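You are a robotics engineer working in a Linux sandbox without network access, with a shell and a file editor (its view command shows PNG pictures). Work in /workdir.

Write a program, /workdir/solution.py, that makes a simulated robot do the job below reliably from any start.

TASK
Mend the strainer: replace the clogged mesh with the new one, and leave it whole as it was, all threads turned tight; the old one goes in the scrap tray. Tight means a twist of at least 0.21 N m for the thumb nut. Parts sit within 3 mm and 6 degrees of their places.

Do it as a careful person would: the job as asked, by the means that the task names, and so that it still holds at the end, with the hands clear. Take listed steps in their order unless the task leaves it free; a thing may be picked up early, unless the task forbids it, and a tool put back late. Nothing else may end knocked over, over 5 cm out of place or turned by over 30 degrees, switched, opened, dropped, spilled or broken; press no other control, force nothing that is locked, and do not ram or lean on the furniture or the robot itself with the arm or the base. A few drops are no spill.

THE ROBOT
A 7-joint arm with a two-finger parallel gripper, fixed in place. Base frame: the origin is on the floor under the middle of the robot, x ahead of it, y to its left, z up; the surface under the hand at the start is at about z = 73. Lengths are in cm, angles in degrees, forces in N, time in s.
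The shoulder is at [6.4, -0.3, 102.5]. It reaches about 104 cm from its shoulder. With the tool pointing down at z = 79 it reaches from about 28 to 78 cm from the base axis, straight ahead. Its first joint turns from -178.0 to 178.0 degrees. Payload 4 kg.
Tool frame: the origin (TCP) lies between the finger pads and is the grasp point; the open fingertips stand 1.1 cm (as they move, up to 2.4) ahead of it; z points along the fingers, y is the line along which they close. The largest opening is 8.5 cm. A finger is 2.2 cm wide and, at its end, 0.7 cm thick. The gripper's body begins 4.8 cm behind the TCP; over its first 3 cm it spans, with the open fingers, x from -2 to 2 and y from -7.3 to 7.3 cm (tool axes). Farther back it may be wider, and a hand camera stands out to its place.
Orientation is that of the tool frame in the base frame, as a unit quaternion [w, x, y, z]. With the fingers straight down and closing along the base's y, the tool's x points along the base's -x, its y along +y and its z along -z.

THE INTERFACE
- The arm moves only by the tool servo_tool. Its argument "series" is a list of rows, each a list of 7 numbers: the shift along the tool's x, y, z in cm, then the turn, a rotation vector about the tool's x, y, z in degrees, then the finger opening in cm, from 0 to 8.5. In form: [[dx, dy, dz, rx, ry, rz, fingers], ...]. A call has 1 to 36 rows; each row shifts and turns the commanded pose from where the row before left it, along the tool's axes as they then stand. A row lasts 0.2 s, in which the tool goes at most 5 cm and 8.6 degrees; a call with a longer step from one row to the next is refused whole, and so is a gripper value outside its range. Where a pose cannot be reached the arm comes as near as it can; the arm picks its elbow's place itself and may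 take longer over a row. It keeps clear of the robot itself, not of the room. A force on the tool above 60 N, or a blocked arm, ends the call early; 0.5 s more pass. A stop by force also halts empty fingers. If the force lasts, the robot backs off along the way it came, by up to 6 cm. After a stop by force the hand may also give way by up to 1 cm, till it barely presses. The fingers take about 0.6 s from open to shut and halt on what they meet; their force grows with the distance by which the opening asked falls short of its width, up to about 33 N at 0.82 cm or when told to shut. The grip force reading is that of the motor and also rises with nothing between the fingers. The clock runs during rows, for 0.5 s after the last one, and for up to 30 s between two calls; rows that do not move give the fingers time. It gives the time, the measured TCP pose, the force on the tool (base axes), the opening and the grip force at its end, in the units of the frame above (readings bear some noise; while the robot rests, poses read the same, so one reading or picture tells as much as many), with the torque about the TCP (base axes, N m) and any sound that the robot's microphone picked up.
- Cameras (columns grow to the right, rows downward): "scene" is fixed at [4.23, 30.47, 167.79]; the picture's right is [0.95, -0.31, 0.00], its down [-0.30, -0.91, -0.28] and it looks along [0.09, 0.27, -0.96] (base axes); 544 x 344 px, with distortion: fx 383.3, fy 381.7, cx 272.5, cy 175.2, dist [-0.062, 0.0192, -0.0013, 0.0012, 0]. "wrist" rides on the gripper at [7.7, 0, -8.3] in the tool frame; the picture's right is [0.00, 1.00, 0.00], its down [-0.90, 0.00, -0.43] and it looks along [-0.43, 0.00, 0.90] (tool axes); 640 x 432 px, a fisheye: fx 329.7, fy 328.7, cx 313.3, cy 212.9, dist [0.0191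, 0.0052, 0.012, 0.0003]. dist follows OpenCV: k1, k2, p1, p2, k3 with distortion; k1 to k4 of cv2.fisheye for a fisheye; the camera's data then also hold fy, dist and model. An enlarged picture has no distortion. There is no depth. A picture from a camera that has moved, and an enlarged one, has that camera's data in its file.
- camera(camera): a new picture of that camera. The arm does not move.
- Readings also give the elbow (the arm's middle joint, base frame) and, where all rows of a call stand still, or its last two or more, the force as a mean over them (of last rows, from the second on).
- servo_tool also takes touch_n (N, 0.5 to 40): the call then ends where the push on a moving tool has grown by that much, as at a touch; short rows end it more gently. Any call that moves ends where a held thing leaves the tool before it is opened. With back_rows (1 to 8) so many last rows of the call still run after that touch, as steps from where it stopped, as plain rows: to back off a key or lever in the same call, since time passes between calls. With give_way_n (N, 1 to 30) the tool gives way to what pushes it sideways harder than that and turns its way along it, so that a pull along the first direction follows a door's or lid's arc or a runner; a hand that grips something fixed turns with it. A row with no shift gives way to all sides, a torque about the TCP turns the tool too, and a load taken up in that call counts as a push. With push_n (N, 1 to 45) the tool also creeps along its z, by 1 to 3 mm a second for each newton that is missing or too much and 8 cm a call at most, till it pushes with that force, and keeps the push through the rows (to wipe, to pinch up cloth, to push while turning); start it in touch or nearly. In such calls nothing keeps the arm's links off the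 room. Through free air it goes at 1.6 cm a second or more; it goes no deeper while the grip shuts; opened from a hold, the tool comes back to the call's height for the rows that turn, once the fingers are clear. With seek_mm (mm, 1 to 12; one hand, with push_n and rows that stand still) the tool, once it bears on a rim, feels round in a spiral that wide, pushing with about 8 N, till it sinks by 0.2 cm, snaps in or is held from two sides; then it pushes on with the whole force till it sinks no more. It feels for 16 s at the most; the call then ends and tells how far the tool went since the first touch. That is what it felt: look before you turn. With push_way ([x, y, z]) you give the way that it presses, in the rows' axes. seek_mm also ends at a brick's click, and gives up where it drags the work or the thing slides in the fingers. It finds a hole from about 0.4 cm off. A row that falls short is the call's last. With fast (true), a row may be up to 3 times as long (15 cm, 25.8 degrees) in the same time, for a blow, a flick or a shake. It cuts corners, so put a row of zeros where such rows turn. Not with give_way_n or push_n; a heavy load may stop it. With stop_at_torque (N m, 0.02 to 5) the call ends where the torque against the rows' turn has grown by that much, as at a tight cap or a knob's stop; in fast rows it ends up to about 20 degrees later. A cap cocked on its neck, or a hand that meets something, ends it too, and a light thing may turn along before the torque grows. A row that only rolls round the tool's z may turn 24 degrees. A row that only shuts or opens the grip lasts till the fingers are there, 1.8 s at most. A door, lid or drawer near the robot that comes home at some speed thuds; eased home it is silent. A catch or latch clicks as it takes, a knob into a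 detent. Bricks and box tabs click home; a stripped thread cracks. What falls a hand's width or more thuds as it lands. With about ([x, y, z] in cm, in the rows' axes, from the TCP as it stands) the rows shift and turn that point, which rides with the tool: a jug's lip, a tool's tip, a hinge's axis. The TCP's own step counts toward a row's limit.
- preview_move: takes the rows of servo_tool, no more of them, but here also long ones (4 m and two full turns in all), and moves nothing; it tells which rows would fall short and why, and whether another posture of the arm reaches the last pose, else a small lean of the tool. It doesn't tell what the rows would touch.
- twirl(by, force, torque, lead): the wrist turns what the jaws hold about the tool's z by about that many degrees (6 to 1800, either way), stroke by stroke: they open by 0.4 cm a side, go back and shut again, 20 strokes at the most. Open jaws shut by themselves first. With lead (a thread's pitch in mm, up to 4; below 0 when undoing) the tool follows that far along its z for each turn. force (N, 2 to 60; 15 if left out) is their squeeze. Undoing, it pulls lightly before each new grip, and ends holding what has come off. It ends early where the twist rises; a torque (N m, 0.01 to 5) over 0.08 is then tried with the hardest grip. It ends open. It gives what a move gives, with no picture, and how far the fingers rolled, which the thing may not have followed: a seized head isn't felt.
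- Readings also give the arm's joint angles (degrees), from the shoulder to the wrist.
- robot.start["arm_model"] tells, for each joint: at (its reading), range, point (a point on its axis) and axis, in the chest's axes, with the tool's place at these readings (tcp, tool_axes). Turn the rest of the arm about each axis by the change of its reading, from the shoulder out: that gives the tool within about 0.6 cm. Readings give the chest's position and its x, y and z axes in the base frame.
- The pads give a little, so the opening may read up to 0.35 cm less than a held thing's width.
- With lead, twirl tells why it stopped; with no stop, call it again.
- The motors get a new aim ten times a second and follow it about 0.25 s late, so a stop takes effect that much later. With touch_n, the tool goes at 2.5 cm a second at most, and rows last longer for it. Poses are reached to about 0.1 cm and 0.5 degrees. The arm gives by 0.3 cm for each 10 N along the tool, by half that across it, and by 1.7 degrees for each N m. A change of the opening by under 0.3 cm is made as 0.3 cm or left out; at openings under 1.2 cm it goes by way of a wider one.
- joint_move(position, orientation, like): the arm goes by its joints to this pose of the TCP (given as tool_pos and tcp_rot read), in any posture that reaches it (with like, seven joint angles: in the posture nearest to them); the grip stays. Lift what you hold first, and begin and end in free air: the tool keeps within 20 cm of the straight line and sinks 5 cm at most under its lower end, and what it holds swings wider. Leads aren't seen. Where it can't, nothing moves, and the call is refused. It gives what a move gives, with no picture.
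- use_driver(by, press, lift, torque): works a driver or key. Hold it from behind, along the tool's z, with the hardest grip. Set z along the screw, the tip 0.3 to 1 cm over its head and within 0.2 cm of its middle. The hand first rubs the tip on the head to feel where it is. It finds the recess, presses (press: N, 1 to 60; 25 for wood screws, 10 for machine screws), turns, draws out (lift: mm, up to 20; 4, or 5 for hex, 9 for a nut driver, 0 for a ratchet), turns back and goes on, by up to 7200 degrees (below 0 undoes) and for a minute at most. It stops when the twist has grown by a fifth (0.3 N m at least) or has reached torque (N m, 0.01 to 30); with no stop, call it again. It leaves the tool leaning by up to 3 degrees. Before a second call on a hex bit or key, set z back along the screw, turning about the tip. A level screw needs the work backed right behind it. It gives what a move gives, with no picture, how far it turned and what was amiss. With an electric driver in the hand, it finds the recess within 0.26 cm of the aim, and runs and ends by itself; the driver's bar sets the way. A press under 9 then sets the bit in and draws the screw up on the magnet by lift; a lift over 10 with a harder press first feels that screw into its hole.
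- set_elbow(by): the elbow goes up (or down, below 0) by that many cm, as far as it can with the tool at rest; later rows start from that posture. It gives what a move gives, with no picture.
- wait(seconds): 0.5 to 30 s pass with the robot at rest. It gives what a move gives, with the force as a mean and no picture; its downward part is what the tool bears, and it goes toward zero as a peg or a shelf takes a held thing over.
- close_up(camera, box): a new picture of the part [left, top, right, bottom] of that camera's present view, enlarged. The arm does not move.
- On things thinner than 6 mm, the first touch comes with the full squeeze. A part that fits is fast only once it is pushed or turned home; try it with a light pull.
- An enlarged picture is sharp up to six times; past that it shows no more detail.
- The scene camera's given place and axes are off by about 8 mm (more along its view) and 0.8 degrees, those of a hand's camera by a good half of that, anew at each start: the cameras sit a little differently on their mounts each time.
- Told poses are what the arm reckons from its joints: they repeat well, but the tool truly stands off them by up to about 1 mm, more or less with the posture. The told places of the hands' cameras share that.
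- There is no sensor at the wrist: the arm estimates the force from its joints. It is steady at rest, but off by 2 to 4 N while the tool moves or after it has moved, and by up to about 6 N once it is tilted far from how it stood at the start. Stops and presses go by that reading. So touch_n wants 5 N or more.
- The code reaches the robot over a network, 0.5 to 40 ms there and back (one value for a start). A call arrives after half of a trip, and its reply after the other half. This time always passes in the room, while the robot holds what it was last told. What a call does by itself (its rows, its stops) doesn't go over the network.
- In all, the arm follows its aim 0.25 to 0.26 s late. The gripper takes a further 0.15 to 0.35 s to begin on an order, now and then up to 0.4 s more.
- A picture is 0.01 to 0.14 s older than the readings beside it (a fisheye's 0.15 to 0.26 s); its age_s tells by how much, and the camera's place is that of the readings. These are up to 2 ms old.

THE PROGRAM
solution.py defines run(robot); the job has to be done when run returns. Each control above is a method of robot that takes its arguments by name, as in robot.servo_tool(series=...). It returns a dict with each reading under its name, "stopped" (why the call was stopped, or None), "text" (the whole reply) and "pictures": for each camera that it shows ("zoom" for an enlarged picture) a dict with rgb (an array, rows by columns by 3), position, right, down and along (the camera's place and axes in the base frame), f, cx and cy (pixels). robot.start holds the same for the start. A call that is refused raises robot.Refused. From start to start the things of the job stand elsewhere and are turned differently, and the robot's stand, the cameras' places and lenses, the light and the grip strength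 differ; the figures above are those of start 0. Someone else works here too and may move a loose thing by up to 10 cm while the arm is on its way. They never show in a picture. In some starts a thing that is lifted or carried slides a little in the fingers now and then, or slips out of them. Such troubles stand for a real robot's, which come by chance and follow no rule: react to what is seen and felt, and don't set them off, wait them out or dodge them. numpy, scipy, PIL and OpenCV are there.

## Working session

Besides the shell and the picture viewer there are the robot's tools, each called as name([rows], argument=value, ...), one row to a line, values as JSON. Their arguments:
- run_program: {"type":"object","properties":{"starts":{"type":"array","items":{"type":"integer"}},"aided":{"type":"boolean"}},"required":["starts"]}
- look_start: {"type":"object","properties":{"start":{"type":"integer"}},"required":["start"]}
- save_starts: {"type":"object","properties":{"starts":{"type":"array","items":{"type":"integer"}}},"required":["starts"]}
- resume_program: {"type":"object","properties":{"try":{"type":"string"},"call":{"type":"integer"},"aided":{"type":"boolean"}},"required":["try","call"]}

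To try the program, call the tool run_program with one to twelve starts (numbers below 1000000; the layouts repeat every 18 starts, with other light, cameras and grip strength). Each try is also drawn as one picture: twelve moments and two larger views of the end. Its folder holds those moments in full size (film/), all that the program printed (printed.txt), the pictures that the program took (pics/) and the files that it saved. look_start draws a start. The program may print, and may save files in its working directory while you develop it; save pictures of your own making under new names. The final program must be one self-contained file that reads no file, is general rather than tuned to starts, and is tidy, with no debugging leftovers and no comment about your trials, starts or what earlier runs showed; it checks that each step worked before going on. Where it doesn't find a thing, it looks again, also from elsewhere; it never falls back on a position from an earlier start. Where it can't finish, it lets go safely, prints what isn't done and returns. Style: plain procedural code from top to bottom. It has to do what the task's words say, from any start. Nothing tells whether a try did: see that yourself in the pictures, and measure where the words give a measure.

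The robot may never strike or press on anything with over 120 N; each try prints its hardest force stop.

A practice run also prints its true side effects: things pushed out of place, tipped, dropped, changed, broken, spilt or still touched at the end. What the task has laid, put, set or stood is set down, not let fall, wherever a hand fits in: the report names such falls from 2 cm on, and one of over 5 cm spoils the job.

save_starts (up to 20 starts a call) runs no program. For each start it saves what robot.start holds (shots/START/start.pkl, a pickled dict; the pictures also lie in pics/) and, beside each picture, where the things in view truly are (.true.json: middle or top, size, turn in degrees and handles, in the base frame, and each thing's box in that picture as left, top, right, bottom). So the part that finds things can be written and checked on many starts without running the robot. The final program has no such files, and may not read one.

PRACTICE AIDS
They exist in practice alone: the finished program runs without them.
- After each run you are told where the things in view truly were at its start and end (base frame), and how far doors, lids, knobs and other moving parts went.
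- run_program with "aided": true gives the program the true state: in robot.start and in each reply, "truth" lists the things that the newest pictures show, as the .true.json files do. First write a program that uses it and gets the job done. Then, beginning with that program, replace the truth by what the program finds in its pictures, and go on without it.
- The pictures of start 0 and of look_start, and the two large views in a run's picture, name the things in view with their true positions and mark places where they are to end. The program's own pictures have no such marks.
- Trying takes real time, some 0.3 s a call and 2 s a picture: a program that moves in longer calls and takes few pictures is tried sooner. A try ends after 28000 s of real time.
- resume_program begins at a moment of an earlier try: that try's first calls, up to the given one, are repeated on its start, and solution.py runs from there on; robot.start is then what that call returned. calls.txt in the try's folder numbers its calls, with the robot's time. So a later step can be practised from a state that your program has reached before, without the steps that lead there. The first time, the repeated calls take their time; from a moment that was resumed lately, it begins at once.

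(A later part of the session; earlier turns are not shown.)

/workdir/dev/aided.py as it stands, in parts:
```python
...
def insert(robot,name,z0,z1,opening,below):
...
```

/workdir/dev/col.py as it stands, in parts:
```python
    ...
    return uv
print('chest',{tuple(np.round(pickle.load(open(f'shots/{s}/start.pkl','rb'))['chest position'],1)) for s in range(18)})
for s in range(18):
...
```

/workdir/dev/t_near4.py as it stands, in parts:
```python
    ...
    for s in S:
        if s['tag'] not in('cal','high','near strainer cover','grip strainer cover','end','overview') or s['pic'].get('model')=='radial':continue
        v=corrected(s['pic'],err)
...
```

Create /workdir/dev/main.py:
```python
"""Replaces the strainer's clogged mesh. Lengths are in cm, angles in degrees.

The strainer is a stack on a stud: mesh, retainer, cover, thumb nut. A part's place is the middle
of its top. The hand's pose is a position, a yaw about the vertical and a lean about the line
along which the fingers close; its roll is the yaw counted from the direction of the arm.
"""
from collections import namedtuple
from types import SimpleNamespace

import cv2
import numpy as np
from scipy.optimize import least_squares
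from scipy.spatial.transform import Rotation

# rims: depths of the visible edges under the top; seat: the top over the table when assembled;
# grip: the TCP over the top; squeeze: the opening asked for; colour: ranges of redness and
# blueness, counted from those of the table.
Part = namedtuple("Part", "radius bore height rims seat grip squeeze colour")
PARTS = {
    "nut": Part(1.57, 0.42, 1.6, (1.2,), 13.95, 1.05, 0.0, (-0.4, 0.4, -3.0, 0.45)),
    "cover": Part(2.8, 0.47, 9.35, (0.95,), 12.35, -0.3, 0.0, (-3.0, 0.0, 0.35, 3.0)),
    "retainer": Part(1.9, 0.54, 1.4, (1.4,), 11.4, 1.2, 0.0, (0.18, 3.0, -0.3, 0.6)),
    "old mesh": Part(1.8, 1.22, 6.2, (0.7, 6.2), 10.0, 0.0, 3.2, (-0.03, 0.4, -3.0, 0.15)),
    "new mesh": Part(1.8, 1.22, 6.2, (0.7, 6.2), 10.0, 0.0, 3.2, (-0.3, 0.03, 0.1, 0.5)),
}
TABLE_GUESS = 73.0
STUD_TOP = 13.25
BASE_RADIUS, BASE_HEIGHT = 6.5, 3.0
TRAY_FLOOR = 0.4
PITCH = 0.125
TIGHT = 0.35

WRIST_LENGTH, ARM_REACH = 30.95, 72.3
ROLLS = np.arange(-150, 151, 15.0)
HOVER = 4.0
CELL = 0.5
UP = np.array([0.0, 0.0, 1.0])


class Setback(Exception):
    """A step did not work."""


def unit(v):
    return v / (np.linalg.norm(v, axis=-1, keepdims=True) + 1e-9)


def grid(*ranges):
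    return np.stack(np.meshgrid(*ranges, indexing="ij"), -1).reshape(-1, len(ranges))


def square(span, step):
    steps = np.arange(-span, span + step / 2, step)
    return grid(steps, steps, [0.0])


def circle(radius, count=16):
    angle = np.linspace(0, 2 * np.pi, count, endpoint=False)
    return radius * np.stack([np.cos(angle), np.sin(angle), 0 * angle], -1)


def at_height(point, z):
    return np.array([point[0], point[1], z])


def apart(a, b):
    """Horizontal distance."""
    return np.linalg.norm((a - b)[..., :2], axis=-1)


# ---------------------------------------------------------------------------- pictures

def corrected(picture, error):
    """The picture with its camera's data corrected by a shift, a turn and a percentage of scale."""
    axes = np.array([picture["right"], picture["down"], picture["along"]], float).T
    view = dict(picture)
    view["eye"] = picture["position"] + axes @ error[:3]
    view["axes"] = axes @ Rotation.from_rotvec(error[3:6], degrees=True).as_matrix()
    view["focal"] = np.array([picture["f"], picture.get("fy", picture["f"])]) * (1 + error[6] / 100)
    return view


def project(view, points):
    """Pixels of points given in the base frame."""
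    x, y, z = np.moveaxis((points - view["eye"]) @ view["axes"], -1, 0)
    if view.get("model") == "fisheye":
        r = np.hypot(x, y) + 1e-9
        angle = np.arctan2(r, z)
        gain = angle * np.polyval([*view["dist"][::-1], 1.0], angle**2) / r
        a, b = x * gain, y * gain
    else:
        a, b = x / np.maximum(z, 1e-3), y / np.maximum(z, 1e-3)
        if view.get("model") == "radial":
            k1, k2, p1, p2, k3 = view["dist"]
            r2 = np.minimum(a * a + b * b, 1.5)
            gain = 1 + r2 * (k1 + r2 * (k2 + r2 * k3))
            a, b = (a * gain + 2 * p1 * a * b + p2 * (r2 + 2 * a * a),
                    b * gain + 2 * p2 * a * b + p1 * (r2 + 2 * b * b))
    return np.stack([a, b], -1) * view["focal"] + [view["cx"], view["cy"]]


def pixels_per_cm(view, point):
    return view["f"] / np.linalg.norm(point - view["eye"], axis=-1)


def sample(image, pixels):
    """The image's values at pixels, zero outside it."""
    flat = pixels.reshape(-1, 2).astype(np.float32)
    sheet = np.pad(flat, ((0, -len(flat) % 1024), (0, 0))).reshape(-1, 1024, 2)
    values = cv2.remap(image, sheet, None, cv2.INTER_LINEAR).reshape(-1, *image.shape[2:])
    return values[:len(flat)].reshape(*pixels.shape[:-1], *image.shape[2:])


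def tints(view):
    """Redness, blueness and brightness of each pixel, on a log scale."""
    smooth = cv2.GaussianBlur(view["rgb"].astype(np.float32), (0, 0), 1.0)
    red, green, blue = np.moveaxis(np.log(smooth + 6), -1, 0)
    return np.dstack([red - green, blue - green, green])


def table_tint(view):
    """Redness and blueness of the wood that fills most of a picture."""
    values = tints(view).reshape(-1, 3)
    warm = values[(values[:, 0] > -0.02) & (values[:, 1] < -0.12) & (values[:, 2] > 3.5)]
    values = warm if len(warm) > 1000 else values
    tint = np.median(values, 0)
    for _ in range(3):
        nearest = np.argsort(np.abs(values - tint) @ [2, 1, 0])[:len(values) // 2]
        tint = np.median(values[nearest], 0)
    return tint * [1, 1, 0]


def tints_at(view, points):
    return np.moveaxis(sample(tints(view), project(view, points)) - view["table tint"], -1, 0)


def surfaces(view, points):
    """Which points look like the bare table, and which like the yellow tray."""
    red, blue, bright = tints_at(view, points)
    bare = (np.abs(red) < 0.07) & (blue > -0.15) & (blue < 0.15) & (bright > 3.2)
    yellow = (red > -0.06) & (red < 0.3) & (blue < -0.22) & (bright > 2.5)
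    return bare, yellow


def colour_shares(view, name, tops):
    """The share of each top that has the part's colour."""
    part = PARTS[name]
    ring = circle((part.radius + max(part.bore, 0.6 * part.radius)) / 2, 12)
    red, blue, bright = tints_at(view, tops[:, None] + ring)
    low_red, high_red, low_blue, high_blue = part.colour
    fits = (red > low_red) & (red < high_red) & (blue > low_blue) & (blue < high_blue)
    return (fits & (bright > 1)).mean(1)


def outline(name, tops, axes, eye, count):
    """Points, tangents and visibility of a part's edges, for each of its poses."""
    radius, bore, _, rims = PARTS[name][:4]
    sight = eye - tops
    above = (sight * axes).sum(-1, keepdims=True)
    near = sight - above * axes
    away = np.linalg.norm(near, axis=-1, keepdims=True) + 1e-6
    near, side = unit(near)[:, None], unit(np.cross(axes, near))[:, None]
    tops, axes = tops[:, None], axes[:, None]
    points, tangents, seen = [], [], []
    rings = [(radius, 0, count, 180), (bore, 0, count // 2 if bore > 1 else count // 4, 180)]
    for r, depth, n, span in rings + [(radius, d, count // 4, 65) for d in rims]:
        angle = np.radians(span * ((np.arange(n) + 0.5) / n * 2 - 1))
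        cos, sin = np.cos(angle)[:, None], np.sin(angle)[:, None]
        points.append(tops - depth * axes + r * (cos * near + sin * side))
        tangents.append(cos * side - sin * near)
        facing = (away * cos.T > 1.3 * radius) & (r == radius)
        seen.append(facing | ((above > 0.3 * away) & (depth == 0)))
    depth = np.linspace(0.15, 0.85, int(count * rims[-1] / 24))[:, None] * rims[-1]
    cos = np.minimum(radius / away, 1)[:, None]
    for sign in (-1, 1):
        flank = radius * (cos * near + sign * np.sqrt(1 - cos**2) * side)
        points.append(tops - depth * axes + flank)
        tangents.append(axes + 0 * depth)
        seen.append(np.repeat(away > 1.3 * radius, len(depth), 1))
    return np.concatenate(points, 1), np.concatenate(tangents, 1), np.concatenate(seen, 1)


def image_normals(view, points, tangents):
    pixels = project(view, points)
    along = unit(project(view, points + 0.05 * tangents) - pixels)
    return pixels, along[..., ::-1] * [1, -1]


def log_image(view, blur):
    return cv2.GaussianBlur(np.log(view["rgb"].astype(np.float32) + 25), (0, 0), blur)


def edge_scores(view, name, tops, axes, step):
    """How well each pose of a part, a step apart, explains the picture's edges: about 0 to 1."""
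    blur = max(0.9, 0.5 * step * pixels_per_cm(view, tops.mean(0)))
    image = log_image(view, blur)
    gx, gy = cv2.Sobel(image, -1, 1, 0) * blur / 3.2, cv2.Sobel(image, -1, 0, 1) * blur / 3.2
    total = (gx * gx + gy * gy).sum(2) + 0.12**2
    field = np.dstack([(gx * gx - gy * gy).sum(2) / total, 2 * (gx * gy).sum(2) / total])
    scores = []
    for first in range(0, len(tops), 4000):
        batch = slice(first, first + 4000)
        points, tangents, seen = outline(name, tops[batch], axes[batch], view["eye"], 32)
        pixels, normals = image_normals(view, points, tangents)
        edge, nx, ny = sample(field, pixels), normals[..., 0], normals[..., 1]
        match = edge[..., 0] * (nx * nx - ny * ny) + edge[..., 1] * 2 * nx * ny
        scores.append((match * seen).sum(1) / np.maximum(seen.sum(1), 1))
    return np.concatenate(scores)


def likely_places(view, name, centre, span):
    """The likeliest places of an upright part within a span of a point, and at its height."""
    tops = centre + square(span, 0.25)
    shares = colour_shares(view, name, tops)
    tops, shares = tops[shares > 0.5], shares[shares > 0.5]
    places = []
    if len(tops):
        scores = edge_scores(view, name, tops, 0 * tops + UP, 0.25) * shares
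        scores *= 1 - 0.01 * apart(tops, centre)
        while len(places) < 4 and scores.max() > 0.1:
            places.append(tops[scores.argmax()])
            scores[apart(tops, places[-1]) < 2.5] = 0
    return places


def trace_edges(view, name, top, axis, width):
    """Outline points of a posed part, and the nearest clear edge across each within a width."""
    points, tangents, seen = outline(name, top[None], axis[None], view["eye"], 120)
    points, tangents = points[seen], tangents[seen]
    pixels, normals = image_normals(view, points, tangents)
    offsets = np.linspace(-1, 1, 41)
    across = normals[:, None]
    line = pixels[:, None] + offsets[:, None] * width * pixels_per_cm(view, top) * across
    image = log_image(view, 1.3)
    contrast = np.linalg.norm(sample(image, line + 2 * across) - sample(image, line - 2 * across),
                              axis=-1)
    peaks = (contrast[:, 1:-1] >= np.maximum(contrast[:, :-2], contrast[:, 2:]))
    weights = (np.sqrt(contrast) * np.exp(-0.5 * offsets**2))[:, 1:-1] * peaks
    rows, best = np.arange(len(points)), weights.argmax(1) + 1
    size = np.array(view["rgb"].shape[1::-1])
    found = peaks.any(1) & (contrast[rows, best] > 0.04)
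    found &= ((line > 3) & (line < size - 4)).all((1, 2))
    return points[found], line[rows, best][found], normals[found], len(points)


def edge_misses(view, points, pixels, normals):
    """Distances in cm between projected points and their edges."""
    return ((project(view, points) - pixels) * normals).sum(-1) / pixels_per_cm(view, points)


def softened(misses):
    return np.sign(misses) * np.sqrt(np.log1p((misses / 0.03)**2))


def fit_part(view, name, tops, axes, step, frame, freedom):
    """The best of the given poses, refined by up to so many cm and degrees in the frame's axes.

    Returns the top, the axis and the share of the outline that lies on edges."""
    best = edge_scores(view, name, tops, axes, step).argmax()

    def posed(change):
        turn = Rotation.from_rotvec(frame @ (change * freedom)[3:], degrees=True)
        return tops[best] + frame @ (change * freedom)[:3], turn

    def misses(change):
        top, turn = posed(change)
        return edge_misses(view, top + turn.apply(local), pixels, normals)

    change = np.zeros(6)
    for width in (0.25, 0.15, 0.1):
        top, turn = posed(change)
        points, pixels, normals, total = trace_edges(view, name, top, turn.apply(axes[best]), width)
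        if len(points) < 10:
            return tops[best], axes[best], 0.0
        local = turn.inv().apply(points - top)
        change = least_squares(lambda d: np.r_[softened(misses(d)), 3 * d], change, max_nfev=25).x
    top, turn = posed(change)
    return top, turn.apply(axes[best]), (np.abs(misses(change)) < 0.04).sum() / total


def fit_upright(view, name, top, span, rise):
    """An upright part within a span of its expected top and a rise of its expected height."""
    steps = np.arange(-span, span + 0.01, 0.12)
    tops = top + grid(steps, steps, np.linspace(-rise, rise, 1 + 2 * int(rise / 0.4)))
    top, _, support = fit_part(view, name, tops, 0 * tops + UP, 0.12, np.eye(3),
                               np.array([1, 1, min(rise, 1), 0.01, 0.01, 0]))
    return top, support * (colour_shares(view, name, top[None])[0] > 0.4)


def solve_camera(sightings, top):
    """The hand camera's errors and the cover's top at a given height, from the cover's edges."""
    def misses(d):
        centre = top + [d[7], d[8], 0]
        return np.concatenate([edge_misses(corrected(picture, d[:7]), centre + rim, pixels, normals)
                               for picture, rim, pixels, normals in sightings])

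    priors = np.array([4, 4, 3, 5, 5, 5, 2, 0, 0])
    d = least_squares(lambda d: np.r_[misses(d) / 0.1, priors * d], np.zeros(9)).x
    d = least_squares(lambda d: np.r_[softened(misses(d)), priors * d], d).x
    return d[:7], top + [d[7], d[8], 0], np.mean(np.abs(misses(d)) < 0.04)


# ---------------------------------------------------------------------------- the arm

def orientation(yaw, lean):
    return Rotation.from_euler("ZY", [yaw, 180 + lean], degrees=True).as_matrix()


def yaw_at(job, point, roll):
    x, y, _ = point - job.shoulder
    return np.degrees(np.arctan2(y, x)) + 180 + roll


def outward(job, point):
    return unit(at_height(point - job.shoulder, 0))


def overreach(job, position, rotation):
    """By how much a pose lies beyond the arm's easy reach."""
    wrist = position - WRIST_LENGTH * rotation[:, 2]
    return max(np.linalg.norm(wrist - job.shoulder) - ARM_REACH, 0)


def note(job, reading):
    """Takes in a reading, and tells why its call was stopped."""
    w, x, y, z = reading["tcp_rot"]
    job.reading = reading
    job.position = np.array(reading["tool_pos"], float)
    job.rotation = Rotation.from_quat([x, y, z, w]).as_matrix()
    return reading.get("stopped") or ""


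def hand_angles(job):
    """The measured yaw, counted on as the last joint has turned, and the lean."""
    rough = yaw_at(job, job.position, job.reading["joint angles"][6])
    yaw = np.degrees(np.arctan2(-job.rotation[0, 1], job.rotation[1, 1]))
    lean = np.degrees(np.arctan2(job.rotation[2, 0], -job.rotation[2, 2]))
    return np.array([rough + (yaw - rough + 180) % 360 - 180, lean])


def move(job, target, step=4.0, **stops):
    """Moves the TCP straight to a point, turning to the wanted yaw and lean. True if it was stopped.

    The rows start from the measured pose, so each move takes out what the last one left."""
    start, angles, wanted = job.position, hand_angles(job), np.array([job.yaw, job.lean])
    count = int(max(np.linalg.norm(target - start) / step, np.linalg.norm(wanted - angles) / 6.5)) + 1
    rows, rotation = [], job.rotation
    for share in np.arange(1, count + 1) / count:
        turned = orientation(*(angles + share * (wanted - angles)))
        turn = Rotation.from_matrix(rotation.T @ turned).as_rotvec(degrees=True)
        rows.append([*map(float, rotation.T @ (target - start) / count), *map(float, turn), job.gap])
        rotation = turned
    if not stops:
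        rows += [[0, 0, 0, 0, 0, 0, job.gap]] * 2
    for first in range(0, len(rows), 36):
        if note(job, job.robot.servo_tool(series=rows[first:first + 36], **stops)):
            return True
    return False


def travel(job, target):
    """A move through free air, which has to arrive with whatever the hand holds."""
    stopped = move(job, target, step=2.5 if job.held else 4.0)
    check_hold(job)
    if stopped or np.linalg.norm(job.position - target) > 2.0:
        raise Setback("the arm did not get where it should")


def rise(job, height):
    if job.position[2] < height - 0.5:
        travel(job, at_height(job.position, height))


def feel_down(job, target, slack, force=6):
    """Lowers the hand gently. True if it gets to within the slack over the target, or under it."""
    for _ in range(2):
        touched = move(job, target, step=0.12, touch_n=force)
        check_hold(job)
        if not touched or job.position[2] < target[2] + slack:
            return True
    return False


def set_fingers(job, gap):
    job.gap = float(gap)
    note(job, job.robot.servo_tool(series=[[0, 0, 0, 0, 0, 0, job.gap]] * 2))


def grips(job, name):
    part = PARTS[name]
    narrowest = max(2 * part.radius - 0.45, part.squeeze + 0.15)
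    return narrowest < job.reading["finger_gap"] < 2 * part.radius + 0.3


def check_hold(job):
    if job.held and not grips(job, job.held):
        name, job.held = job.held, None
        job.places[name] = at_height(job.position, job.table + PARTS[name].height)
        note(job, job.robot.wait(seconds=2))
        raise Setback(f"the {name} slipped out of the fingers")


def opening_for(name):
    return min(2 * PARTS[name].radius + 2.4, 7.8)


def hand_points(gap):
    """The hand's outline in the tool frame: fingers, links, body and camera."""
    corners = [(1.1, gap / 2 + 0.7, 2.3), (1.1, gap / 2 + 1.5, -0.5), (2, 6, -3), (2, 7.3, -4.8),
               (2, 4, -4.8), (2, 1.3, -4.8), (4, 2.5, -7.8), (5, 5, -17)]
    camera = grid([5.5, 8, 10], [-2.5, 0, 2.5], [-6.3])
    signs = grid([-1, 1], [-1, 1], [1])
    return np.concatenate([(np.array(corners)[:, None] * signs).reshape(-1, 3), camera])


# ---------------------------------------------------------------------------- looking

def wrist_view(job, picture):
    view = corrected(picture, job.camera_error)
    view["table tint"] = job.table_tint
    return view


def enlarge(job, point, size):
    """An enlarged picture of the hand camera, reaching so far around a point."""
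    lens = dict(job.lens, position=job.position + job.rotation @ job.lens["position"])
    for key in ("right", "down", "along"):
        lens[key] = job.rotation @ job.lens[key]
    view = corrected(lens, job.camera_error)
    limit = np.array(lens["rgb"].shape[1::-1])
    half = np.clip(size * pixels_per_cm(view, point), 45, limit.min() / 2 - 1)
    middle = np.clip(project(view, point), half, limit - half)
    box = [int(v) for v in (*(middle - half), *(middle + half))]
    return wrist_view(job, job.robot.close_up(camera="wrist", box=box)["pictures"]["zoom"])


def look_closely(job, name, top, span=1.0, rise=0.15):
    """The place of an upright part that is expected near a point, or None."""
    view = enlarge(job, top, PARTS[name].radius + span + 1.5)
    top, support = fit_upright(view, name, top, span, rise)
    return top if support > 0.55 else None


def survey(job, centre):
    """Looks down on the table around a point, and maps what is bare there and what is tray."""
    rise(job, job.table + 19)
    distance = np.clip(apart(centre, job.shoulder) - 10, 34, 60)
    position = at_height(job.shoulder + distance * outward(job, centre), job.table + 38)
    job.yaw, job.lean, job.gap = yaw_at(job, position, 0), 12.0, 8.5
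    rise(job, job.table + 24)
    travel(job, position)
    picture = job.robot.camera(camera="wrist")["pictures"]["wrist"]
    if job.table_tint is None:
        job.table_tint = table_tint(picture | {"rgb": picture["rgb"][:int(picture["cy"])]})
    view = wrist_view(job, picture)
    job.cells = at_height(centre, job.table + 1) + square(45, CELL)
    job.bare, job.yellow = surfaces(view, job.cells)
    return view


def viewpoints(job, centre):
    """A point to survey, and others around it to look again from."""
    out = outward(job, centre)
    side = np.cross(UP, out)
    return [centre + a * out + b * side for a, b in ((0, 0), (-6, 18), (-6, -18), (-16, 0), (8, 0))]


def depth_within(mask):
    """For each cell of the map, how far it lies inside a region, whose specks don't count."""
    side = int(np.sqrt(len(mask)))
    smooth = cv2.medianBlur(mask.reshape(side, side).astype(np.uint8), 3)
    return cv2.distanceTransform(np.pad(smooth, 1), cv2.DIST_L2, 5)[1:-1, 1:-1].ravel() * CELL


def seat(job, name):
    return at_height(job.axis, job.table + PARTS[name].seat)


def find_strainer(job):
    """Finds the cover's blue cap, roughly with the scene camera and then from above."""
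    scene = corrected(job.robot.start["pictures"]["scene"], np.zeros(7))
    scene["table tint"] = table_tint(scene)
    height = job.table + PARTS["cover"].seat
    sight = scene["axes"][:, 2]
    middle = scene["eye"] + sight * (height - scene["eye"][2]) / sight[2]
    guesses = [place for place in likely_places(scene, "cover", middle, 45)
               if apart(place, job.shoulder) < ARM_REACH]
    guesses = guesses[:2] + viewpoints(job, middle)

    job.yaw, job.lean = hand_angles(job)
    rise(job, job.table + 39)
    position = at_height(job.shoulder + 45 * outward(job, guesses[0]), job.table + 39)
    job.yaw, job.lean = yaw_at(job, position, 0), 0.0
    x, y, z, w = map(float, Rotation.from_matrix(orientation(job.yaw, 0)).as_quat())
    note(job, job.robot.joint_move(position=position.tolist(), orientation=[w, x, y, z],
                                   like=[float(job.yaw - 180), 20, 0, 75, 0, 85, 0]))
    for guess in guesses:
        view = survey(job, guess)
        for place in likely_places(view, "cover", guess, 30):
            top = look_closely(job, "cover", place, span=1.0, rise=2.5)
            if top is not None:
                job.axis = top
                return
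    raise Setback("the strainer was not found")


def calibrate(job):
    """Finds the stud's axis and the camera's errors by circling the cover, its height by touch."""
    top, sightings = seat(job, "cover"), []
    job.lean = 0.0
    for roll, height in ((0, 13), (-120, 13), (-120, 4), (0, 4), (120, 4), (120, 13)):
        job.yaw = yaw_at(job, top, roll)
        travel(job, top + height * UP - 0.3 * (height - 4) * outward(job, top))
        view = enlarge(job, top, 5)
        seen, support = fit_upright(view, "cover", top, 1.8, 2.0)
        if support > 0.5:
            points, pixels, normals, _ = trace_edges(view, "cover", seen, UP, 0.08)
            rim = apart(points, seen) > 2
            sightings.append((view, (points - seen)[rim], pixels[rim], normals[rim]))
    if len(sightings) < 4:
        raise Setback("the cover was not seen clearly")
    _, top, _ = solve_camera(sightings, top)

    job.yaw, job.gap = yaw_at(job, top, 90), 4.4
    travel(job, top + 5.5 * UP)
    travel(job, top + 4.5 * UP)
    if not move(job, top + 0.5 * UP, step=0.08, touch_n=7):
        raise Setback("the cover was not felt")
    top[2] = job.position[2] - FINGERTIPS
    move(job, job.position + 0.5 * UP)
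    job.camera_error, job.axis, agreement = solve_camera(sightings, top)
    job.table = top[2] - PARTS["cover"].seat
    if agreement < 0.6:
        raise Setback("the views of the cover do not agree")
    job.places = {name: seat(job, name) for name in ("nut", "cover", "retainer", "old mesh")}


FINGERTIPS = 2.25


def locate(job, name):
    """Surveys the table until a part is seen: where it was last, on the stud, or near by."""
    standing = at_height(job.places.get(name, job.axis), job.table + PARTS[name].height)
    known = [job.places[name]] if name in job.places else []
    if known and name != "new mesh" and np.linalg.norm(known[0] - seat(job, name)) > 0.5:
        known.append(seat(job, name))
    for attempt, centre in enumerate(viewpoints(job, job.axis)):
        view = survey(job, centre)
        span = 14 if known and attempt == 0 else 40
        for place in known + likely_places(view, name, standing, span):
            taken = [other for other, top in job.places.items()
                     if other != name and apart(top, place) < 2 < apart(top, job.axis)]
            top = None if taken else look_closely(job, name, place, rise=0.5)
            if top is not None:
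                job.places[name] = top
                return top
    raise Setback(f"the {name} was not found")


def find_tray(job):
    """The point of the tray's floor that is farthest from its walls."""
    for centre in viewpoints(job, job.axis):
        survey(job, centre)
        depth = depth_within(job.yellow)
        if depth.max() > 4:
            middle = job.cells[depth > depth.max() - 0.6].mean(0)
            return at_height(middle, job.table + TRAY_FLOOR)
    raise Setback("the scrap tray was not found")


def free_spot(job, name):
    """A bare spot of the surveyed table, in easy reach and well clear of everything."""
    room = np.minimum(depth_within(job.bare), apart(job.cells, job.axis) - BASE_RADIUS)
    for other, top in job.places.items():
        if other != name:
            room = np.minimum(room, apart(job.cells, top) - PARTS[other].radius)
    awkward = np.maximum(np.abs(apart(job.cells, job.shoulder) - 50) - 8, 0)
    best = (np.minimum(room, 9) - 0.4 * awkward - 0.08 * apart(job.cells, job.axis)).argmax()
    if room[best] < 4.5:
        raise Setback(f"there is no room to lay the {name} down")
    return at_height(job.cells[best], job.table)


def obstacles(job, name, top):
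    """Tops of upright columns around a part's place that the hand has to keep clear of."""
    # What is neither table nor tray is taken to be the higher the wider it is.
    heights = np.clip(2.5 * depth_within(~job.bare & ~job.yellow) - 5, 2.5, 30)
    distance = apart(job.cells, top)
    near = (depth_within(~job.bare) > 0) & (distance > PARTS[name].radius + 1.5) & (distance < 16)
    columns = [np.c_[job.cells[near, :2], job.table + heights[near]][::2],
               at_height(job.axis, job.table + BASE_HEIGHT) + circle(BASE_RADIUS, 32)]
    if apart(job.axis, top) > 2:
        columns.append(at_height(job.axis, job.table + STUD_TOP) + circle(0.4))
    columns += [place + circle(PARTS[other].radius) for other, place in job.places.items()
                if other != name and apart(place, top) > 2]
    return np.concatenate(columns)


def carry_height(job, name):
    """The height of a part's top at which it passes over the stud."""
    return job.table + STUD_TOP + 1.5 + PARTS[name].height


def choose_turn(job, name, top, leans, goal=None):
    """Sets the yaw and lean that best reach a part's place, and its goal, and clear what is near."""
    part, columns, hand = PARTS[name], obstacles(job, name, top), hand_points(opening_for(name))

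    def too_far(place, roll, lean):
        position = at_height(place, carry_height(job, name) + part.grip)
        return overreach(job, position, orientation(yaw_at(job, place, roll), lean))

    def merit(roll, lean):
        points = top + part.grip * UP + hand @ orientation(yaw_at(job, top, roll), lean).T
        gaps = points[:, None] - columns
        gaps[..., 2] = np.maximum(gaps[..., 2], 0)
        clearance = min(np.linalg.norm(gaps, axis=-1).min(), 2.5)
        return clearance - 3 * too_far(top, roll, lean) - 0.02 * abs(lean) - 0.001 * abs(roll)

    at_goal = {lean: 0 if goal is None else min(too_far(goal, roll, lean) for roll in ROLLS)
               for lean in leans}
    roll, job.lean = max(grid(ROLLS, leans), key=lambda turn: merit(*turn) - 3 * at_goal[turn[1]])
    job.yaw = yaw_at(job, top, roll)


# ---------------------------------------------------------------------------- handling parts

def measure_hold(job):
    """Sees how the held part sits in the fingers, and leans the hand so that it hangs upright."""
    name, frame = job.held, job.rotation
    view = enlarge(job, job.position + frame @ job.hold, 4.5)
    for slide, tilt in ((0.5, 6), (2.0, 30)):
        shifts = np.arange(-slide, slide + 0.01, 0.125)
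        poses = grid(shifts, shifts, np.radians(job.lean + np.arange(-tilt, tilt + 1, 6)))
        tops = job.position + (job.hold * [1, 0, 1] + poses[:, [0, 0, 1]] * [1, 0, 1]) @ frame.T
        axes = np.c_[np.sin(poses[:, 2]), 0 * poses[:, 2], -np.cos(poses[:, 2])] @ frame.T
        top, axis, support = fit_part(view, name, tops, axes, 0.125, frame,
                                      np.array([0.5, 0.1, 0.5, 0.01, 8, 0]))
        if support > 0.55:
            job.hold, axis = frame.T @ (top - job.position), frame.T @ axis
            upright = np.degrees(np.arctan2(axis[0], -axis[2]))
            if abs(upright - job.lean) > 2:
                job.lean = upright
            return


def tcp_for(job, top):
    """Where the TCP is when the held part's top is at a point."""
    return top - orientation(job.yaw, job.lean) @ job.hold


def take_hold(job, name, top):
    """Shuts the fingers on a part, and notes how it sits in them."""
    set_fingers(job, PARTS[name].squeeze)
    if not grips(job, name):
        set_fingers(job, opening_for(name))
        raise Setback(f"the fingers did not close on the {name}")
    job.held, job.hold = name, job.rotation.T @ (top - job.position) * [1, 0, 1]


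def pick_up(job, name, top, goal):
    """Grips a part seen at a place, in a way that also reaches its goal, and lifts it."""
    part = PARTS[name]
    choose_turn(job, name, top, [0.0] if name == "nut" else [0.0, 12.0, 24.0, 36.0, -15.0], goal)
    job.gap = opening_for(name)
    travel(job, at_height(top, job.table + 20))
    travel(job, top + HOVER * UP)
    top = look_closely(job, name, top, span=1.2, rise=0.5)
    if top is None:
        raise Setback(f"the {name} is no longer where it was seen")
    job.places[name] = top
    travel(job, top + (HOVER - 0.8) * UP)
    if not feel_down(job, top + part.grip * UP, 0.25, force=7):
        raise Setback(f"something is in the way of gripping the {name}")
    take_hold(job, name, top)
    lift(job)


def lift(job):
    """Draws the held part straight up until it is clear of the stud's top."""
    height = carry_height(job, job.held) + PARTS[job.held].grip
    stopped = move(job, at_height(job.position, height), step=1.0)
    check_hold(job)
    if stopped:
        raise Setback(f"the {job.held} could not be lifted")


def carry_over(job, top):
    """Brings the held part over a place, and sees how it then sits."""
    name = job.held
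    choose_turn(job, name, top, [job.lean])
    travel(job, tcp_for(job, at_height(top, carry_height(job, name))))
    measure_hold(job)


def release(job, top):
    name, job.held = job.held, None
    job.places[name] = top
    set_fingers(job, opening_for(name))
    travel(job, at_height(job.position, top[2] + HOVER + 1))


def set_down(job, foot):
    """Stands the held part on a point of the table or the tray."""
    name = job.held
    top = foot + PARTS[name].height * UP
    carry_over(job, top)
    travel(job, tcp_for(job, top + 4 * UP))
    measure_hold(job)
    if not feel_down(job, tcp_for(job, top - 0.8 * UP), 1.3):
        lift(job)
        raise Setback(f"something is in the way of setting the {name} down")
    release(job, top)
    if look_closely(job, name, top, rise=0.5) is None:
        raise Setback(f"the {name} does not stand where it was put")


def lower_onto_stud(job, top, slack):
    """Threads the held part over the stud, down to a place. True if it gets there."""
    name = job.held
    entry = job.table + STUD_TOP + PARTS[name].height
    travel(job, tcp_for(job, at_height(top, entry + 0.9)))
    travel(job, tcp_for(job, at_height(top, entry + 0.5)))
    if name == "cover":
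        for height in (top[2] + 5, top[2] + 3, top[2] + 2.2):
            if move(job, tcp_for(job, at_height(top, height)), step=0.4, touch_n=9):
                break
        check_hold(job)
        measure_hold(job)
    goal = tcp_for(job, top - 0.5 * UP)
    if feel_down(job, goal, 0.5 + slack, force=7):
        return True
    for _ in range(2):
        down = (job.rotation.T @ -UP).tolist()
        note(job, job.robot.servo_tool(series=[[0, 0, 0, 0, 0, 0, job.gap]] * 2,
                                       push_n=10, seek_mm=5, push_way=down))
        check_hold(job)
        measure_hold(job)
        height = tcp_for(job, top)[2]
        if job.position[2] < height + slack or feel_down(
                job, at_height(job.position, height - 0.5), 0.5 + slack, force=7):
            return True
    return False


def in_hand(job, name, goal):
    """Makes sure that the hand holds a part; the goal is asked for once the part is found."""
    if job.held != name:
        top = locate(job, name)
        job.goal = goal()
        pick_up(job, name, top, job.goal)
    else:
        job.goal = goal()


def keep_trying(job, step, *arguments):
    """Does a step, and begins it anew after a setback."""
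    for attempts_left in reversed(range(8)):
        try:
            return step(job, *arguments)
        except Setback:
            if not attempts_left:
                raise


# ---------------------------------------------------------------------------- the steps

def pull_test(job):
    """Pulls lightly on the gripped nut. True if it comes along, false if its thread holds it."""
    height = job.position[2]
    move(job, job.position + 0.4 * UP, step=0.1)
    if job.position[2] > height + 0.25:
        return True
    move(job, job.position - 0.4 * UP, step=0.1)
    return False


def straddle_nut(job, height, roll):
    """Centres the open fingers on the nut, with the TCP at a height."""
    job.yaw, job.lean = yaw_at(job, job.axis, roll), 0.0
    set_fingers(job, 4.6)
    for _ in range(2):
        travel(job, at_height(job.axis, height))


def unscrew_nut(job):
    nut = PARTS["nut"]
    survey(job, job.axis)
    job.yaw, job.lean = yaw_at(job, job.axis, 0), 0.0
    travel(job, seat(job, "nut") + HOVER * UP)
    height = seat(job, "nut")[2] + nut.grip
    for _ in range(6):
        straddle_nut(job, height, 0)
        stopped = note(job, job.robot.twirl(by=-800, force=25, lead=-10 * PITCH))
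        job.yaw = hand_angles(job)[0]
        if "come off" in stopped:
            job.held, job.hold, job.gap = "nut", nut.grip * UP, nut.squeeze
            return lift(job)
        height = min(job.position[2], seat(job, "nut")[2] + nut.grip + 0.8)
        straddle_nut(job, height, 0)
        take_hold(job, "nut", job.position - nut.grip * UP)
        if pull_test(job):
            return lift(job)
        job.held = None
    raise Setback("the nut does not come off")


def lay_aside(job, name):
    if job.held != name:
        pick_up(job, name, locate(job, name), None)
    set_down(job, free_spot(job, name))


def discard(job, name):
    tray = find_tray(job)
    if job.held != name:
        pick_up(job, name, locate(job, name), tray)
    set_down(job, tray)
    rise(job, job.table + 19)
    bare, yellow = surfaces(enlarge(job, tray, 6), tray + circle(2.6, 24))
    if bare.mean() > 0.15 or yellow.mean() < 0.3:
        raise Setback(f"the {name} is not in the tray")


def refit(job, name):
    top = seat(job, name)
    if job.held != name:
        pick_up(job, name, locate(job, name), top)
    carry_over(job, top)
    if not lower_onto_stud(job, top, 0.3):
        lift(job)
        raise Setback(f"the {name} does not go onto its seat")
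    release(job, top)
    seen = look_closely(job, name, top, span=0.6, rise=1.0)
    if seen is None or np.linalg.norm(seen - top) > 0.45:
        raise Setback(f"the {name} does not sit on its seat")


def start_nut(job):
    """Sets the nut on the stud and turns it, without letting go, until the thread holds it."""
    top = seat(job, "nut") + 0.8 * UP
    if job.held != "nut":
        pick_up(job, "nut", locate(job, "nut"), top)
    carry_over(job, top)
    for shift in np.concatenate([np.zeros((2, 3)), circle(0.15, 4), circle(0.28, 6)]):
        job.yaw = yaw_at(job, top, 140)
        travel(job, tcp_for(job, top + shift + 1.2 * UP))
        measure_hold(job)
        travel(job, tcp_for(job, top + shift + 0.8 * UP))
        travel(job, tcp_for(job, top + shift + 0.45 * UP))
        feel_down(job, tcp_for(job, top + shift - 0.5 * UP), 0.8)
        job.yaw -= 280
        move(job, job.position - (0.1 + PITCH * 280 / 360) * UP)
        check_hold(job)
        if not pull_test(job):
            job.held, job.places["nut"] = None, top
            return
        travel(job, job.position + 0.8 * UP)
    raise Setback("the nut does not take on its thread")


def tighten_nut(job):
    nut = PARTS["nut"]
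    home = seat(job, "nut")[2] + nut.grip
    height = min(job.position[2], home + 0.8)
    for _ in range(6):
        straddle_nut(job, height, 0)
        stopped = note(job, job.robot.twirl(by=1800, force=20, lead=10 * PITCH, torque=TIGHT))
        height = max(job.position[2], home)
        if "torque" in stopped:
            break
    else:
        raise Setback("the nut does not get tight")
    straddle_nut(job, height, 0)
    travel(job, seat(job, "nut") + HOVER * UP)
    seen = look_closely(job, "nut", seat(job, "nut"), span=0.6, rise=1.0)
    if seen is None or seen[2] > seat(job, "nut")[2] + 0.3:
        raise Setback("the nut is not down on the cover")


def withdraw(job):
    """Sets down whatever is still held, and takes the hand clear."""
    try:
        if job.held:
            lift(job)
            set_down(job, free_spot(job, job.held))
        rise(job, job.table + 25)
    except (Setback, job.robot.Refused) as trouble:
        print(f"The hand could not be cleared: {trouble}.")


def run(robot):
    start = robot.start
    job = SimpleNamespace(robot=robot, table=TABLE_GUESS, axis=None, places={}, held=None, gap=8.5,
                          camera_error=np.zeros(7), table_tint=None)
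    note(job, start)
    job.shoulder = np.add(start["chest position"], start["arm_model"]["point"][0]) * [1, 1, 0]
    job.shoulder[2] = start["chest position"][2] + start["arm_model"]["point"][1][2]
    picture = start["pictures"]["wrist"]
    job.lens = dict(picture, position=job.rotation.T @ (picture["position"] - job.position))
    for key in ("right", "down", "along"):
        job.lens[key] = job.rotation.T @ picture[key]

    steps = [
        ("find the strainer", find_strainer),
        ("measure the strainer", calibrate),
        ("unscrew the nut", unscrew_nut),
        ("lay the nut aside", lay_aside, "nut"),
        ("take off the cover", lay_aside, "cover"),
        ("take off the retainer", lay_aside, "retainer"),
        ("put the clogged mesh in the tray", discard, "old mesh"),
        ("fit the new mesh", refit, "new mesh"),
        ("refit the retainer", refit, "retainer"),
        ("refit the cover", refit, "cover"),
        ("start the nut on its thread", start_nut),
        ("tighten the nut", tighten_nut),
    ]
    try:
        while steps:
            keep_trying(job, *steps[0][1:])
            steps.pop(0)
        print("The strainer is mended.")
    except (Setback, robot.Refused) as trouble:
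        print(f"Stopped: {trouble}. Not done: {', '.join(step[0] for step in steps)}.")
    withdraw(job)
```

```text
New file created successfully at /workdir/dev/main.py
```

```bash
cd /workdir && grep -h -B0 -A0 'go \[.* 87\.  *\]' runs/009_start*/log.txt | cut -c1-140; cat > dev/trace.py <<'E'


# ============================================================ development wrapper
import pickle as _pk, time as _time, traceback as _tb
_LOG = open('log.txt', 'w')
_SH = []
_ST = dict(T={}, step='', job=None, sb=[])
_NM = {'nut': 'thumb nut', 'cover': 'strainer cover', 'retainer': 'mesh retainer', 'old mesh': 'clogged mesh', 'new mesh': 'new mesh'}
np.set_printoptions(precision=2, suppress=True, linewidth=200)
def _log(*a):
    print(*a, file=_LOG); _LOG.flush()
def _brief(r):
    T = {t['name']: t for t in r.get('truth', [])}
    _ST['T'].update(T)
    return ' '.join('%s%s/%s/%s' % (k, T[n].get('centre', T[n].get('top')), T[n]['yaw'], T[n].get('tilt')) for k, n in (('N', 'thumb nut'), ('C', 'strainer cover'), ('R', 'mesh retainer'), ('O', 'clogged mesh'), ('M', 'new mesh'), ('T', 'scrap')) if n in T).replace(', ', ',')
def _ttop(name):
    t = _ST['T'].get(_NM[name])
    return None if not t else np.array([*t['centre'][:2], t['centre'][2] + PARTS[name].height / 2])
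class _Proxy:
    def __init__(s, r):
        s._r = r; s.start = r.start; s.Refused = r.Refused; s.n = 0; s.last = ''
    def __getattr__(s, k):
        f = getattr(s._r, k)
        def g(**kw):
            r = f(**kw); s.n += 1
            opts = {a: b for a, b in kw.items() if a not in ('series', 'like', 'orientation', 'camera')}
            if 'series' in kw: opts['n'] = len(kw['series'])
            if k in ('camera', 'close_up'):
                p = dict(list(r['pictures'].values())[0]); j = _ST['job']
                p['rgb'] = cv2.imencode('.jpg', p['rgb'], [cv2.IMWRITE_JPEG_QUALITY, 95])[1]
                _SH.append(dict(tag='%d %s' % (s.n, _ST['step']), pic=p, truth=r.get('truth'), p=j.position, R=j.rotation, err=j.camera_error, tint=j.table_tint, held=j.held, table=j.table, axis=j.axis, places=dict(j.places)))
                _log('  #%d' % s.n, k, opts)
            else:
                extra = {a: r[a] for a in r if a in ('heard', 'fingers rolled', 'strokes') or a.startswith('out of') or a.startswith('the tool went')}
                _log('  #%d' % s.n, k[:5], opts, 't', r['time_s'], r['tool_pos'], 'F', r['wrist_force'], 'tz', r['torque'][2], 'gap', r['finger_gap'], r['finger_force'], 'q7', r['joint angles'][6], (r['stopped'] or '')[:75], extra or '')
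                if 'heard' in r: _ST['sb'].append('heard %s #%d' % (r['heard'], s.n))
            b = _brief(r)
            if b != s.last: _log('        ', b); s.last = b
            return r
        return g
def _wrap(name, after=None, step=False):
    f = globals()[name]
    def g(*a, **kw):
        if step:
            _ST['job'] = a[0]; _ST['step'] = ' '.join([name, *map(str, a[1:])]); _log('=====', _ST['step'])
        t = _time.process_time()
        try: out = f(*a, **kw)
        except Setback as e:
            if step: _log('!!!!! setback', e); _ST['sb'].append('%s #%d' % (e, a[0].robot.n))
            raise
        if after: _log('   >', name, after(out, *a), 'cpu %.1f' % (_time.process_time() - t))
        return out
    globals()[name] = g
def _err(name, top):
    t = _ttop(name)
    return '' if t is None else 'err %s' % (top - t)
for _n in ('find_strainer', 'calibrate', 'unscrew_nut', 'lay_aside', 'discard', 'refit', 'start_nut', 'tighten_nut', 'withdraw'):
    _wrap(_n, step=True)
_wrap('fit_part', lambda o, v, n, *a: '%s top %s axis %s sup %.2f col %.2f %s' % (n, o[0], o[1], o[2], colour_shares(v, n, o[0][None])[0], _err(n, o[0])))
_wrap('solve_camera', lambda o, *a: '%s %s %.2f %s' % (o[0], o[1], o[2], _err('cover', o[1])))
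_wrap('likely_places', lambda o, v, n, *a: '%s %s' % (n, [p[:2].round(1).tolist() for p in o]))
_wrap('choose_turn', lambda o, j, n, top, *a: '%s roll %.0f lean %.0f' % (n, j.yaw - yaw_at(j, top, 0), j.lean))
_wrap('measure_hold', lambda o, j: 'hold %s lean %.1f' % (j.hold, j.lean))
_wrap('free_spot', lambda o, *a: o)
_wrap('find_tray', lambda o, *a: o)
_wrap('pull_test', lambda o, *a: o)
_run = run
def run(robot):
    p = _Proxy(robot); _brief(robot.start)
    try: _run(p)
    except Exception: print(_tb.format_exc()[-900:])
    finally:
        _pk.dump(_SH, open('shots.pkl', 'wb'))
        print('calls', p.n, '; '.join(_ST['sb'])[:900])
E
cat > dev/t_scene.py <<'E'
import sys,pickle,json,glob,time
sys.path.insert(0,'dev')
from main import *
np.set_printoptions(precision=2,suppress=True,linewidth=200)
for d in sorted(glob.glob('shots/*'),key=lambda s:int(s.split('/')[1])):
    st=pickle.load(open(d+'/start.pkl','rb'))
    T={t['name']:t for t in json.load(open(d+'/pics/000_scene.true.json'))}
    scene=corrected(st['pictures']['scene'],np.zeros(7));scene['table tint']=table_tint(scene)
    s=scene['axes'][:,2];mid=scene['eye']+s*(85.35-scene['eye'][2])/s[2]
    c=np.array([*T['strainer cover']['centre'][:2],85.35]);t=time.time()
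    P=likely_places(scene,'cover',mid,45)
    sc=[edge_scores(scene,'cover',p[None],UP[None],0.25)[0] for p in P]
    sh=np.array([6,0,0])
    print(d,'d %.1f'%apart(c,sh),'mid %.0f'%apart(mid,c),np.array([apart(p,c) for p in P]),np.array(sc),'%.1fs'%(time.time()-t),'mesh %.0f tray %.0f'%(apart(np.array(T['new mesh']['centre']),sh),apart(np.array(T['scrap']['top']),sh)))
E
python dev/t_scene.py
```

```text
== go [ 7.  62.1 87. ] t 32.7 [6.98, 62.09, 87.56] F [0.5, -1.0, 0.4] gap 4.44 0.3 q7 78.3 stopped in row 20: the force on the tool changed 
--
== go [52.4 42.5 87. ] t 30.8 [52.43, 42.51, 87.57] F [1.5, 1.0, 2.1] gap 4.4 0.4 q7 79.7 stopped in row 19: the force on the tool changed b
--
== go [52.4 42.5 87. ] t 313.1 [52.47, 42.52, 86.94] F [-0.9, -1.5, -0.8] gap 6.03 0.1 q7 93.9  
--
== go [ 57.1 -12.   87. ] t 33.3 [57.08, -11.98, 87.55] F [0.3, 0.0, 1.3] gap 4.44 0.3 q7 64.3 stopped in row 20: the force on the tool chan
--
== go [ 57.1 -12.   87. ] t 337.3 [57.1, -11.98, 87.05] F [0.1, -0.3, 0.7] gap 6.04 0.0 q7 20.6  
--
== go [ 62.1 -12.   87. ] t 34.0 [62.09, -12.05, 87.53] F [-1.2, 0.2, 1.8] gap 4.35 0.0 q7 70.7 stopped in row 20: the force on the tool cha
--
== go [52.4 42.5 87. ] t 32.1 [52.42, 42.48, 87.57] F [1.4, -0.9, 2.1] gap 4.43 0.1 q7 79.7 stopped in row 20: the force on the tool changed
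--
== go [62.1 -7.  87. ] t 32.6 [62.11, -7.03, 87.53] F [1.2, -0.8, 1.1] gap 4.41 0.0 q7 69.7 stopped in row 19: the force on the tool changed
--
== go [62.1 -7.  87. ] t 327.1 [62.13, -7.01, 86.97] F [0.0, -0.7, -0.2] gap 6.04 0.0 q7 96.0  Traceback (most recent call last):
  File "/workdir/dev/t_scene.py", line 7, in <module>
    T={t['name']:t for t in json.load(open(d+'/pics/000_scene.true.json'))}
       ~^^^^^^^^
TypeError: string indices must be integers, not 'str'
```

```bash
cd /workdir && python - <<'E'
import re
s=open('dev/main.py').read()
s=s.replace("FINGERTIPS = 2.25\n\n\n","").replace("HOVER = 4.0\n","FINGERTIPS = 2.2\nHOVER = 4.0\n")
a=s.index("def in_hand(");b=s.index("def keep_trying(")
s=s[:a]+s[b:]
open('dev/main.py','w').write(s)
s=open('dev/t_scene.py').read()
s=s.replace("json.load(open(d+'/pics/000_scene.true.json'))}","json.load(open(d+'/pics/000_scene.true.json'))['things']}")
open('dev/t_scene.py','w').write(s)
E
python dev/t_scene.py
```

```text
shots/0 d 62.1 mid 10 [ 2.6  27.33] [0.69 0.5 ] 0.3s mesh 55 tray 61
shots/1 d 62.9 mid 14 [ 0.91 19.04] [0.66 0.45] 0.1s mesh 76 tray 55
shots/2 d 52.5 mid 9 [ 1.44 25.67] [0.68 0.51] 0.1s mesh 39 tray 54
shots/3 d 57.4 mid 11 [ 0.97 19.46] [0.73 0.53] 0.1s mesh 38 tray 60
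shots/4 d 62.9 mid 13 [ 2.16 50.84 53.98 52.66] [0.65 0.25 0.25 0.24] 0.2s mesh 59 tray 61
shots/5 d 56.5 mid 8 [ 0.9  23.78 40.66 52.54] [0.71 0.39 0.3  0.29] 0.2s mesh 64 tray 65
shots/6 d 62.9 mid 1 [ 1.37 24.44 40.98] [0.71 0.39 0.28] 0.2s mesh 70 tray 63
shots/7 d 68.3 mid 8 [ 0.48 22.1 ] [0.67 0.42] 0.2s mesh 65 tray 71
shots/8 d 56.5 mid 7 [ 1.04 36.08 45.48 46.3 ] [0.71 0.3  0.28 0.24] 0.2s mesh 67 tray 58
shots/9 d 63.5 mid 12 [ 0.77 28.17] [0.69 0.37] 0.2s mesh 63 tray 77
shots/10 d 61.5 mid 21 [ 1.09 15.34 37.04 38.88] [0.67 0.44 0.33 0.25] 0.2s mesh 69 tray 53
shots/11 d 63.3 mid 14 [ 0.46 20.22] [0.6  0.48] 0.2s mesh 55 tray 66
shots/12 d 61.5 mid 6 [ 1.15 28.37 52.87 43.45] [0.6  0.43 0.24 0.22] 0.3s mesh 59 tray 67
shots/13 d 57.4 mid 3 [ 0.77 20.33 47.06 53.95] [0.66 0.62 0.33 0.31] 0.2s mesh 66 tray 65
shots/14 d 63.5 mid 6 [ 1.95 26.29 33.26 34.37] [0.7  0.58 0.26 0.23] 0.2s mesh 46 tray 78
shots/15 d 56.5 mid 15 [ 1.81 18.04] [0.7  0.56] 0.1s mesh 41 tray 56
shots/16 d 51.6 mid 7 [ 2.48 26.63 51.76 57.21] [0.69 0.41 0.3  0.22] 0.2s mesh 59 tray 58
shots/17 d 62.9 mid 13 [ 1.19 15.17] [0.72 0.41] 0.2s mesh 63 tray 57
```

```bash
cd /workdir && cat > dev/build.sh <<'E'
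#!/bin/sh
cd /workdir && cat dev/main.py dev/trace.py > solution.py && python -m py_compile solution.py && echo built
E
chmod +x dev/build.sh && dev/build.sh
```

```text
built
```

run_program(starts=[2,7], aided=true)

```text
start 2: the program ran to its end; ended at 842 s after 276 calls; force stops 0; side effects: none; picture: runs/011_start2/film.png
truly, at the start (base frame, cm): new mesh middle [45.3, -3.4, 76.1], turned -23.0 degrees; strainer cover middle [57.1, -12.0, 80.7], turned -90.0 degrees; thumb nut middle [57.1, -12.0, 86.1], turned -90.0 degrees; clogged mesh middle [57.1, -12.0, 79.9], turned -90.0 degrees; scrap top [53.2, -26.4, 73.4], turned -70.0 degrees; neck seal middle [52.6, 24.5, 73.6], turned -90.0 degrees; valve ball middle [49.6, 32.0, 74.3], turned -90.0 degrees; screw collar middle [59.1, 30.5, 74.8], turned 90.0 degrees; ball rest middle [49.6, 32.0, 73.4], turned 90.0 degrees; pump head middle [67.1, 27.7, 74.3], turned -180.0 degrees
truly, at the end (base frame, cm): new mesh middle [57.1, -12.0, 79.9], turned -31.0 degrees; strainer cover middle [57.1, -11.9, 80.7], turned -90.0 degrees; thumb nut middle [57.1, -12.0, 86.1], turned -100.0 degrees; clogged mesh middle [53.4, -26.3, 76.5], turned -90.0 degrees; scrap top [53.2, -26.4, 73.4], turned -70.0 degrees; scrap tray middle [53.2, -26.4, 74.1], turned -70.0 degrees; leaflet middle [85.5, -16.3, 86.3], turned -94.0 degrees; neck seal middle [52.6, 24.5, 73.6], turned -90.0 degrees
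The strainer is mended.
calls 276 the old mesh is not in the tray #124; the old mesh is not in the tray #147

start 7: the program ran to its end; ended at 834 s after 261 calls; force stops 0; side effects: none; picture: runs/011_start7/film.png
truly, at the start (base frame, cm): new mesh middle [50.7, 47.2, 76.1], turned 129.0 degrees; mesh retainer middle [59.5, 42.5, 83.7], turned -45.0 degrees; strainer cover middle [59.5, 42.5, 80.7], turned -45.0 degrees; thumb nut middle [59.5, 42.5, 86.1], turned -45.0 degrees; clogged mesh middle [59.5, 42.5, 79.9], turned -45.0 degrees; scrap top [70.6, 30.6, 73.4], turned -7.0 degrees; neck seal middle [30.5, 65.1, 73.6], turned -45.0 degrees
truly, at the end (base frame, cm): new mesh middle [59.5, 42.6, 79.9], turned 17.0 degrees; strainer cover middle [59.4, 42.5, 80.7], turned -43.0 degrees; thumb nut middle [59.5, 42.5, 86.1], turned -129.0 degrees; clogged mesh middle [70.6, 30.6, 76.5], turned -43.0 degrees; scrap top [70.7, 30.7, 73.4], turned -7.0 degrees; leaflet middle [80.7, 54.0, 86.3], turned -45.0 degrees; scrap tray middle [70.7, 30.7, 74.1], turned -7.0 degrees; neck seal middle [30.5, 65.1, 73.6], turned -45.0 degrees
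The strainer is mended.
calls 261 the old mesh is not in the tray #131
```

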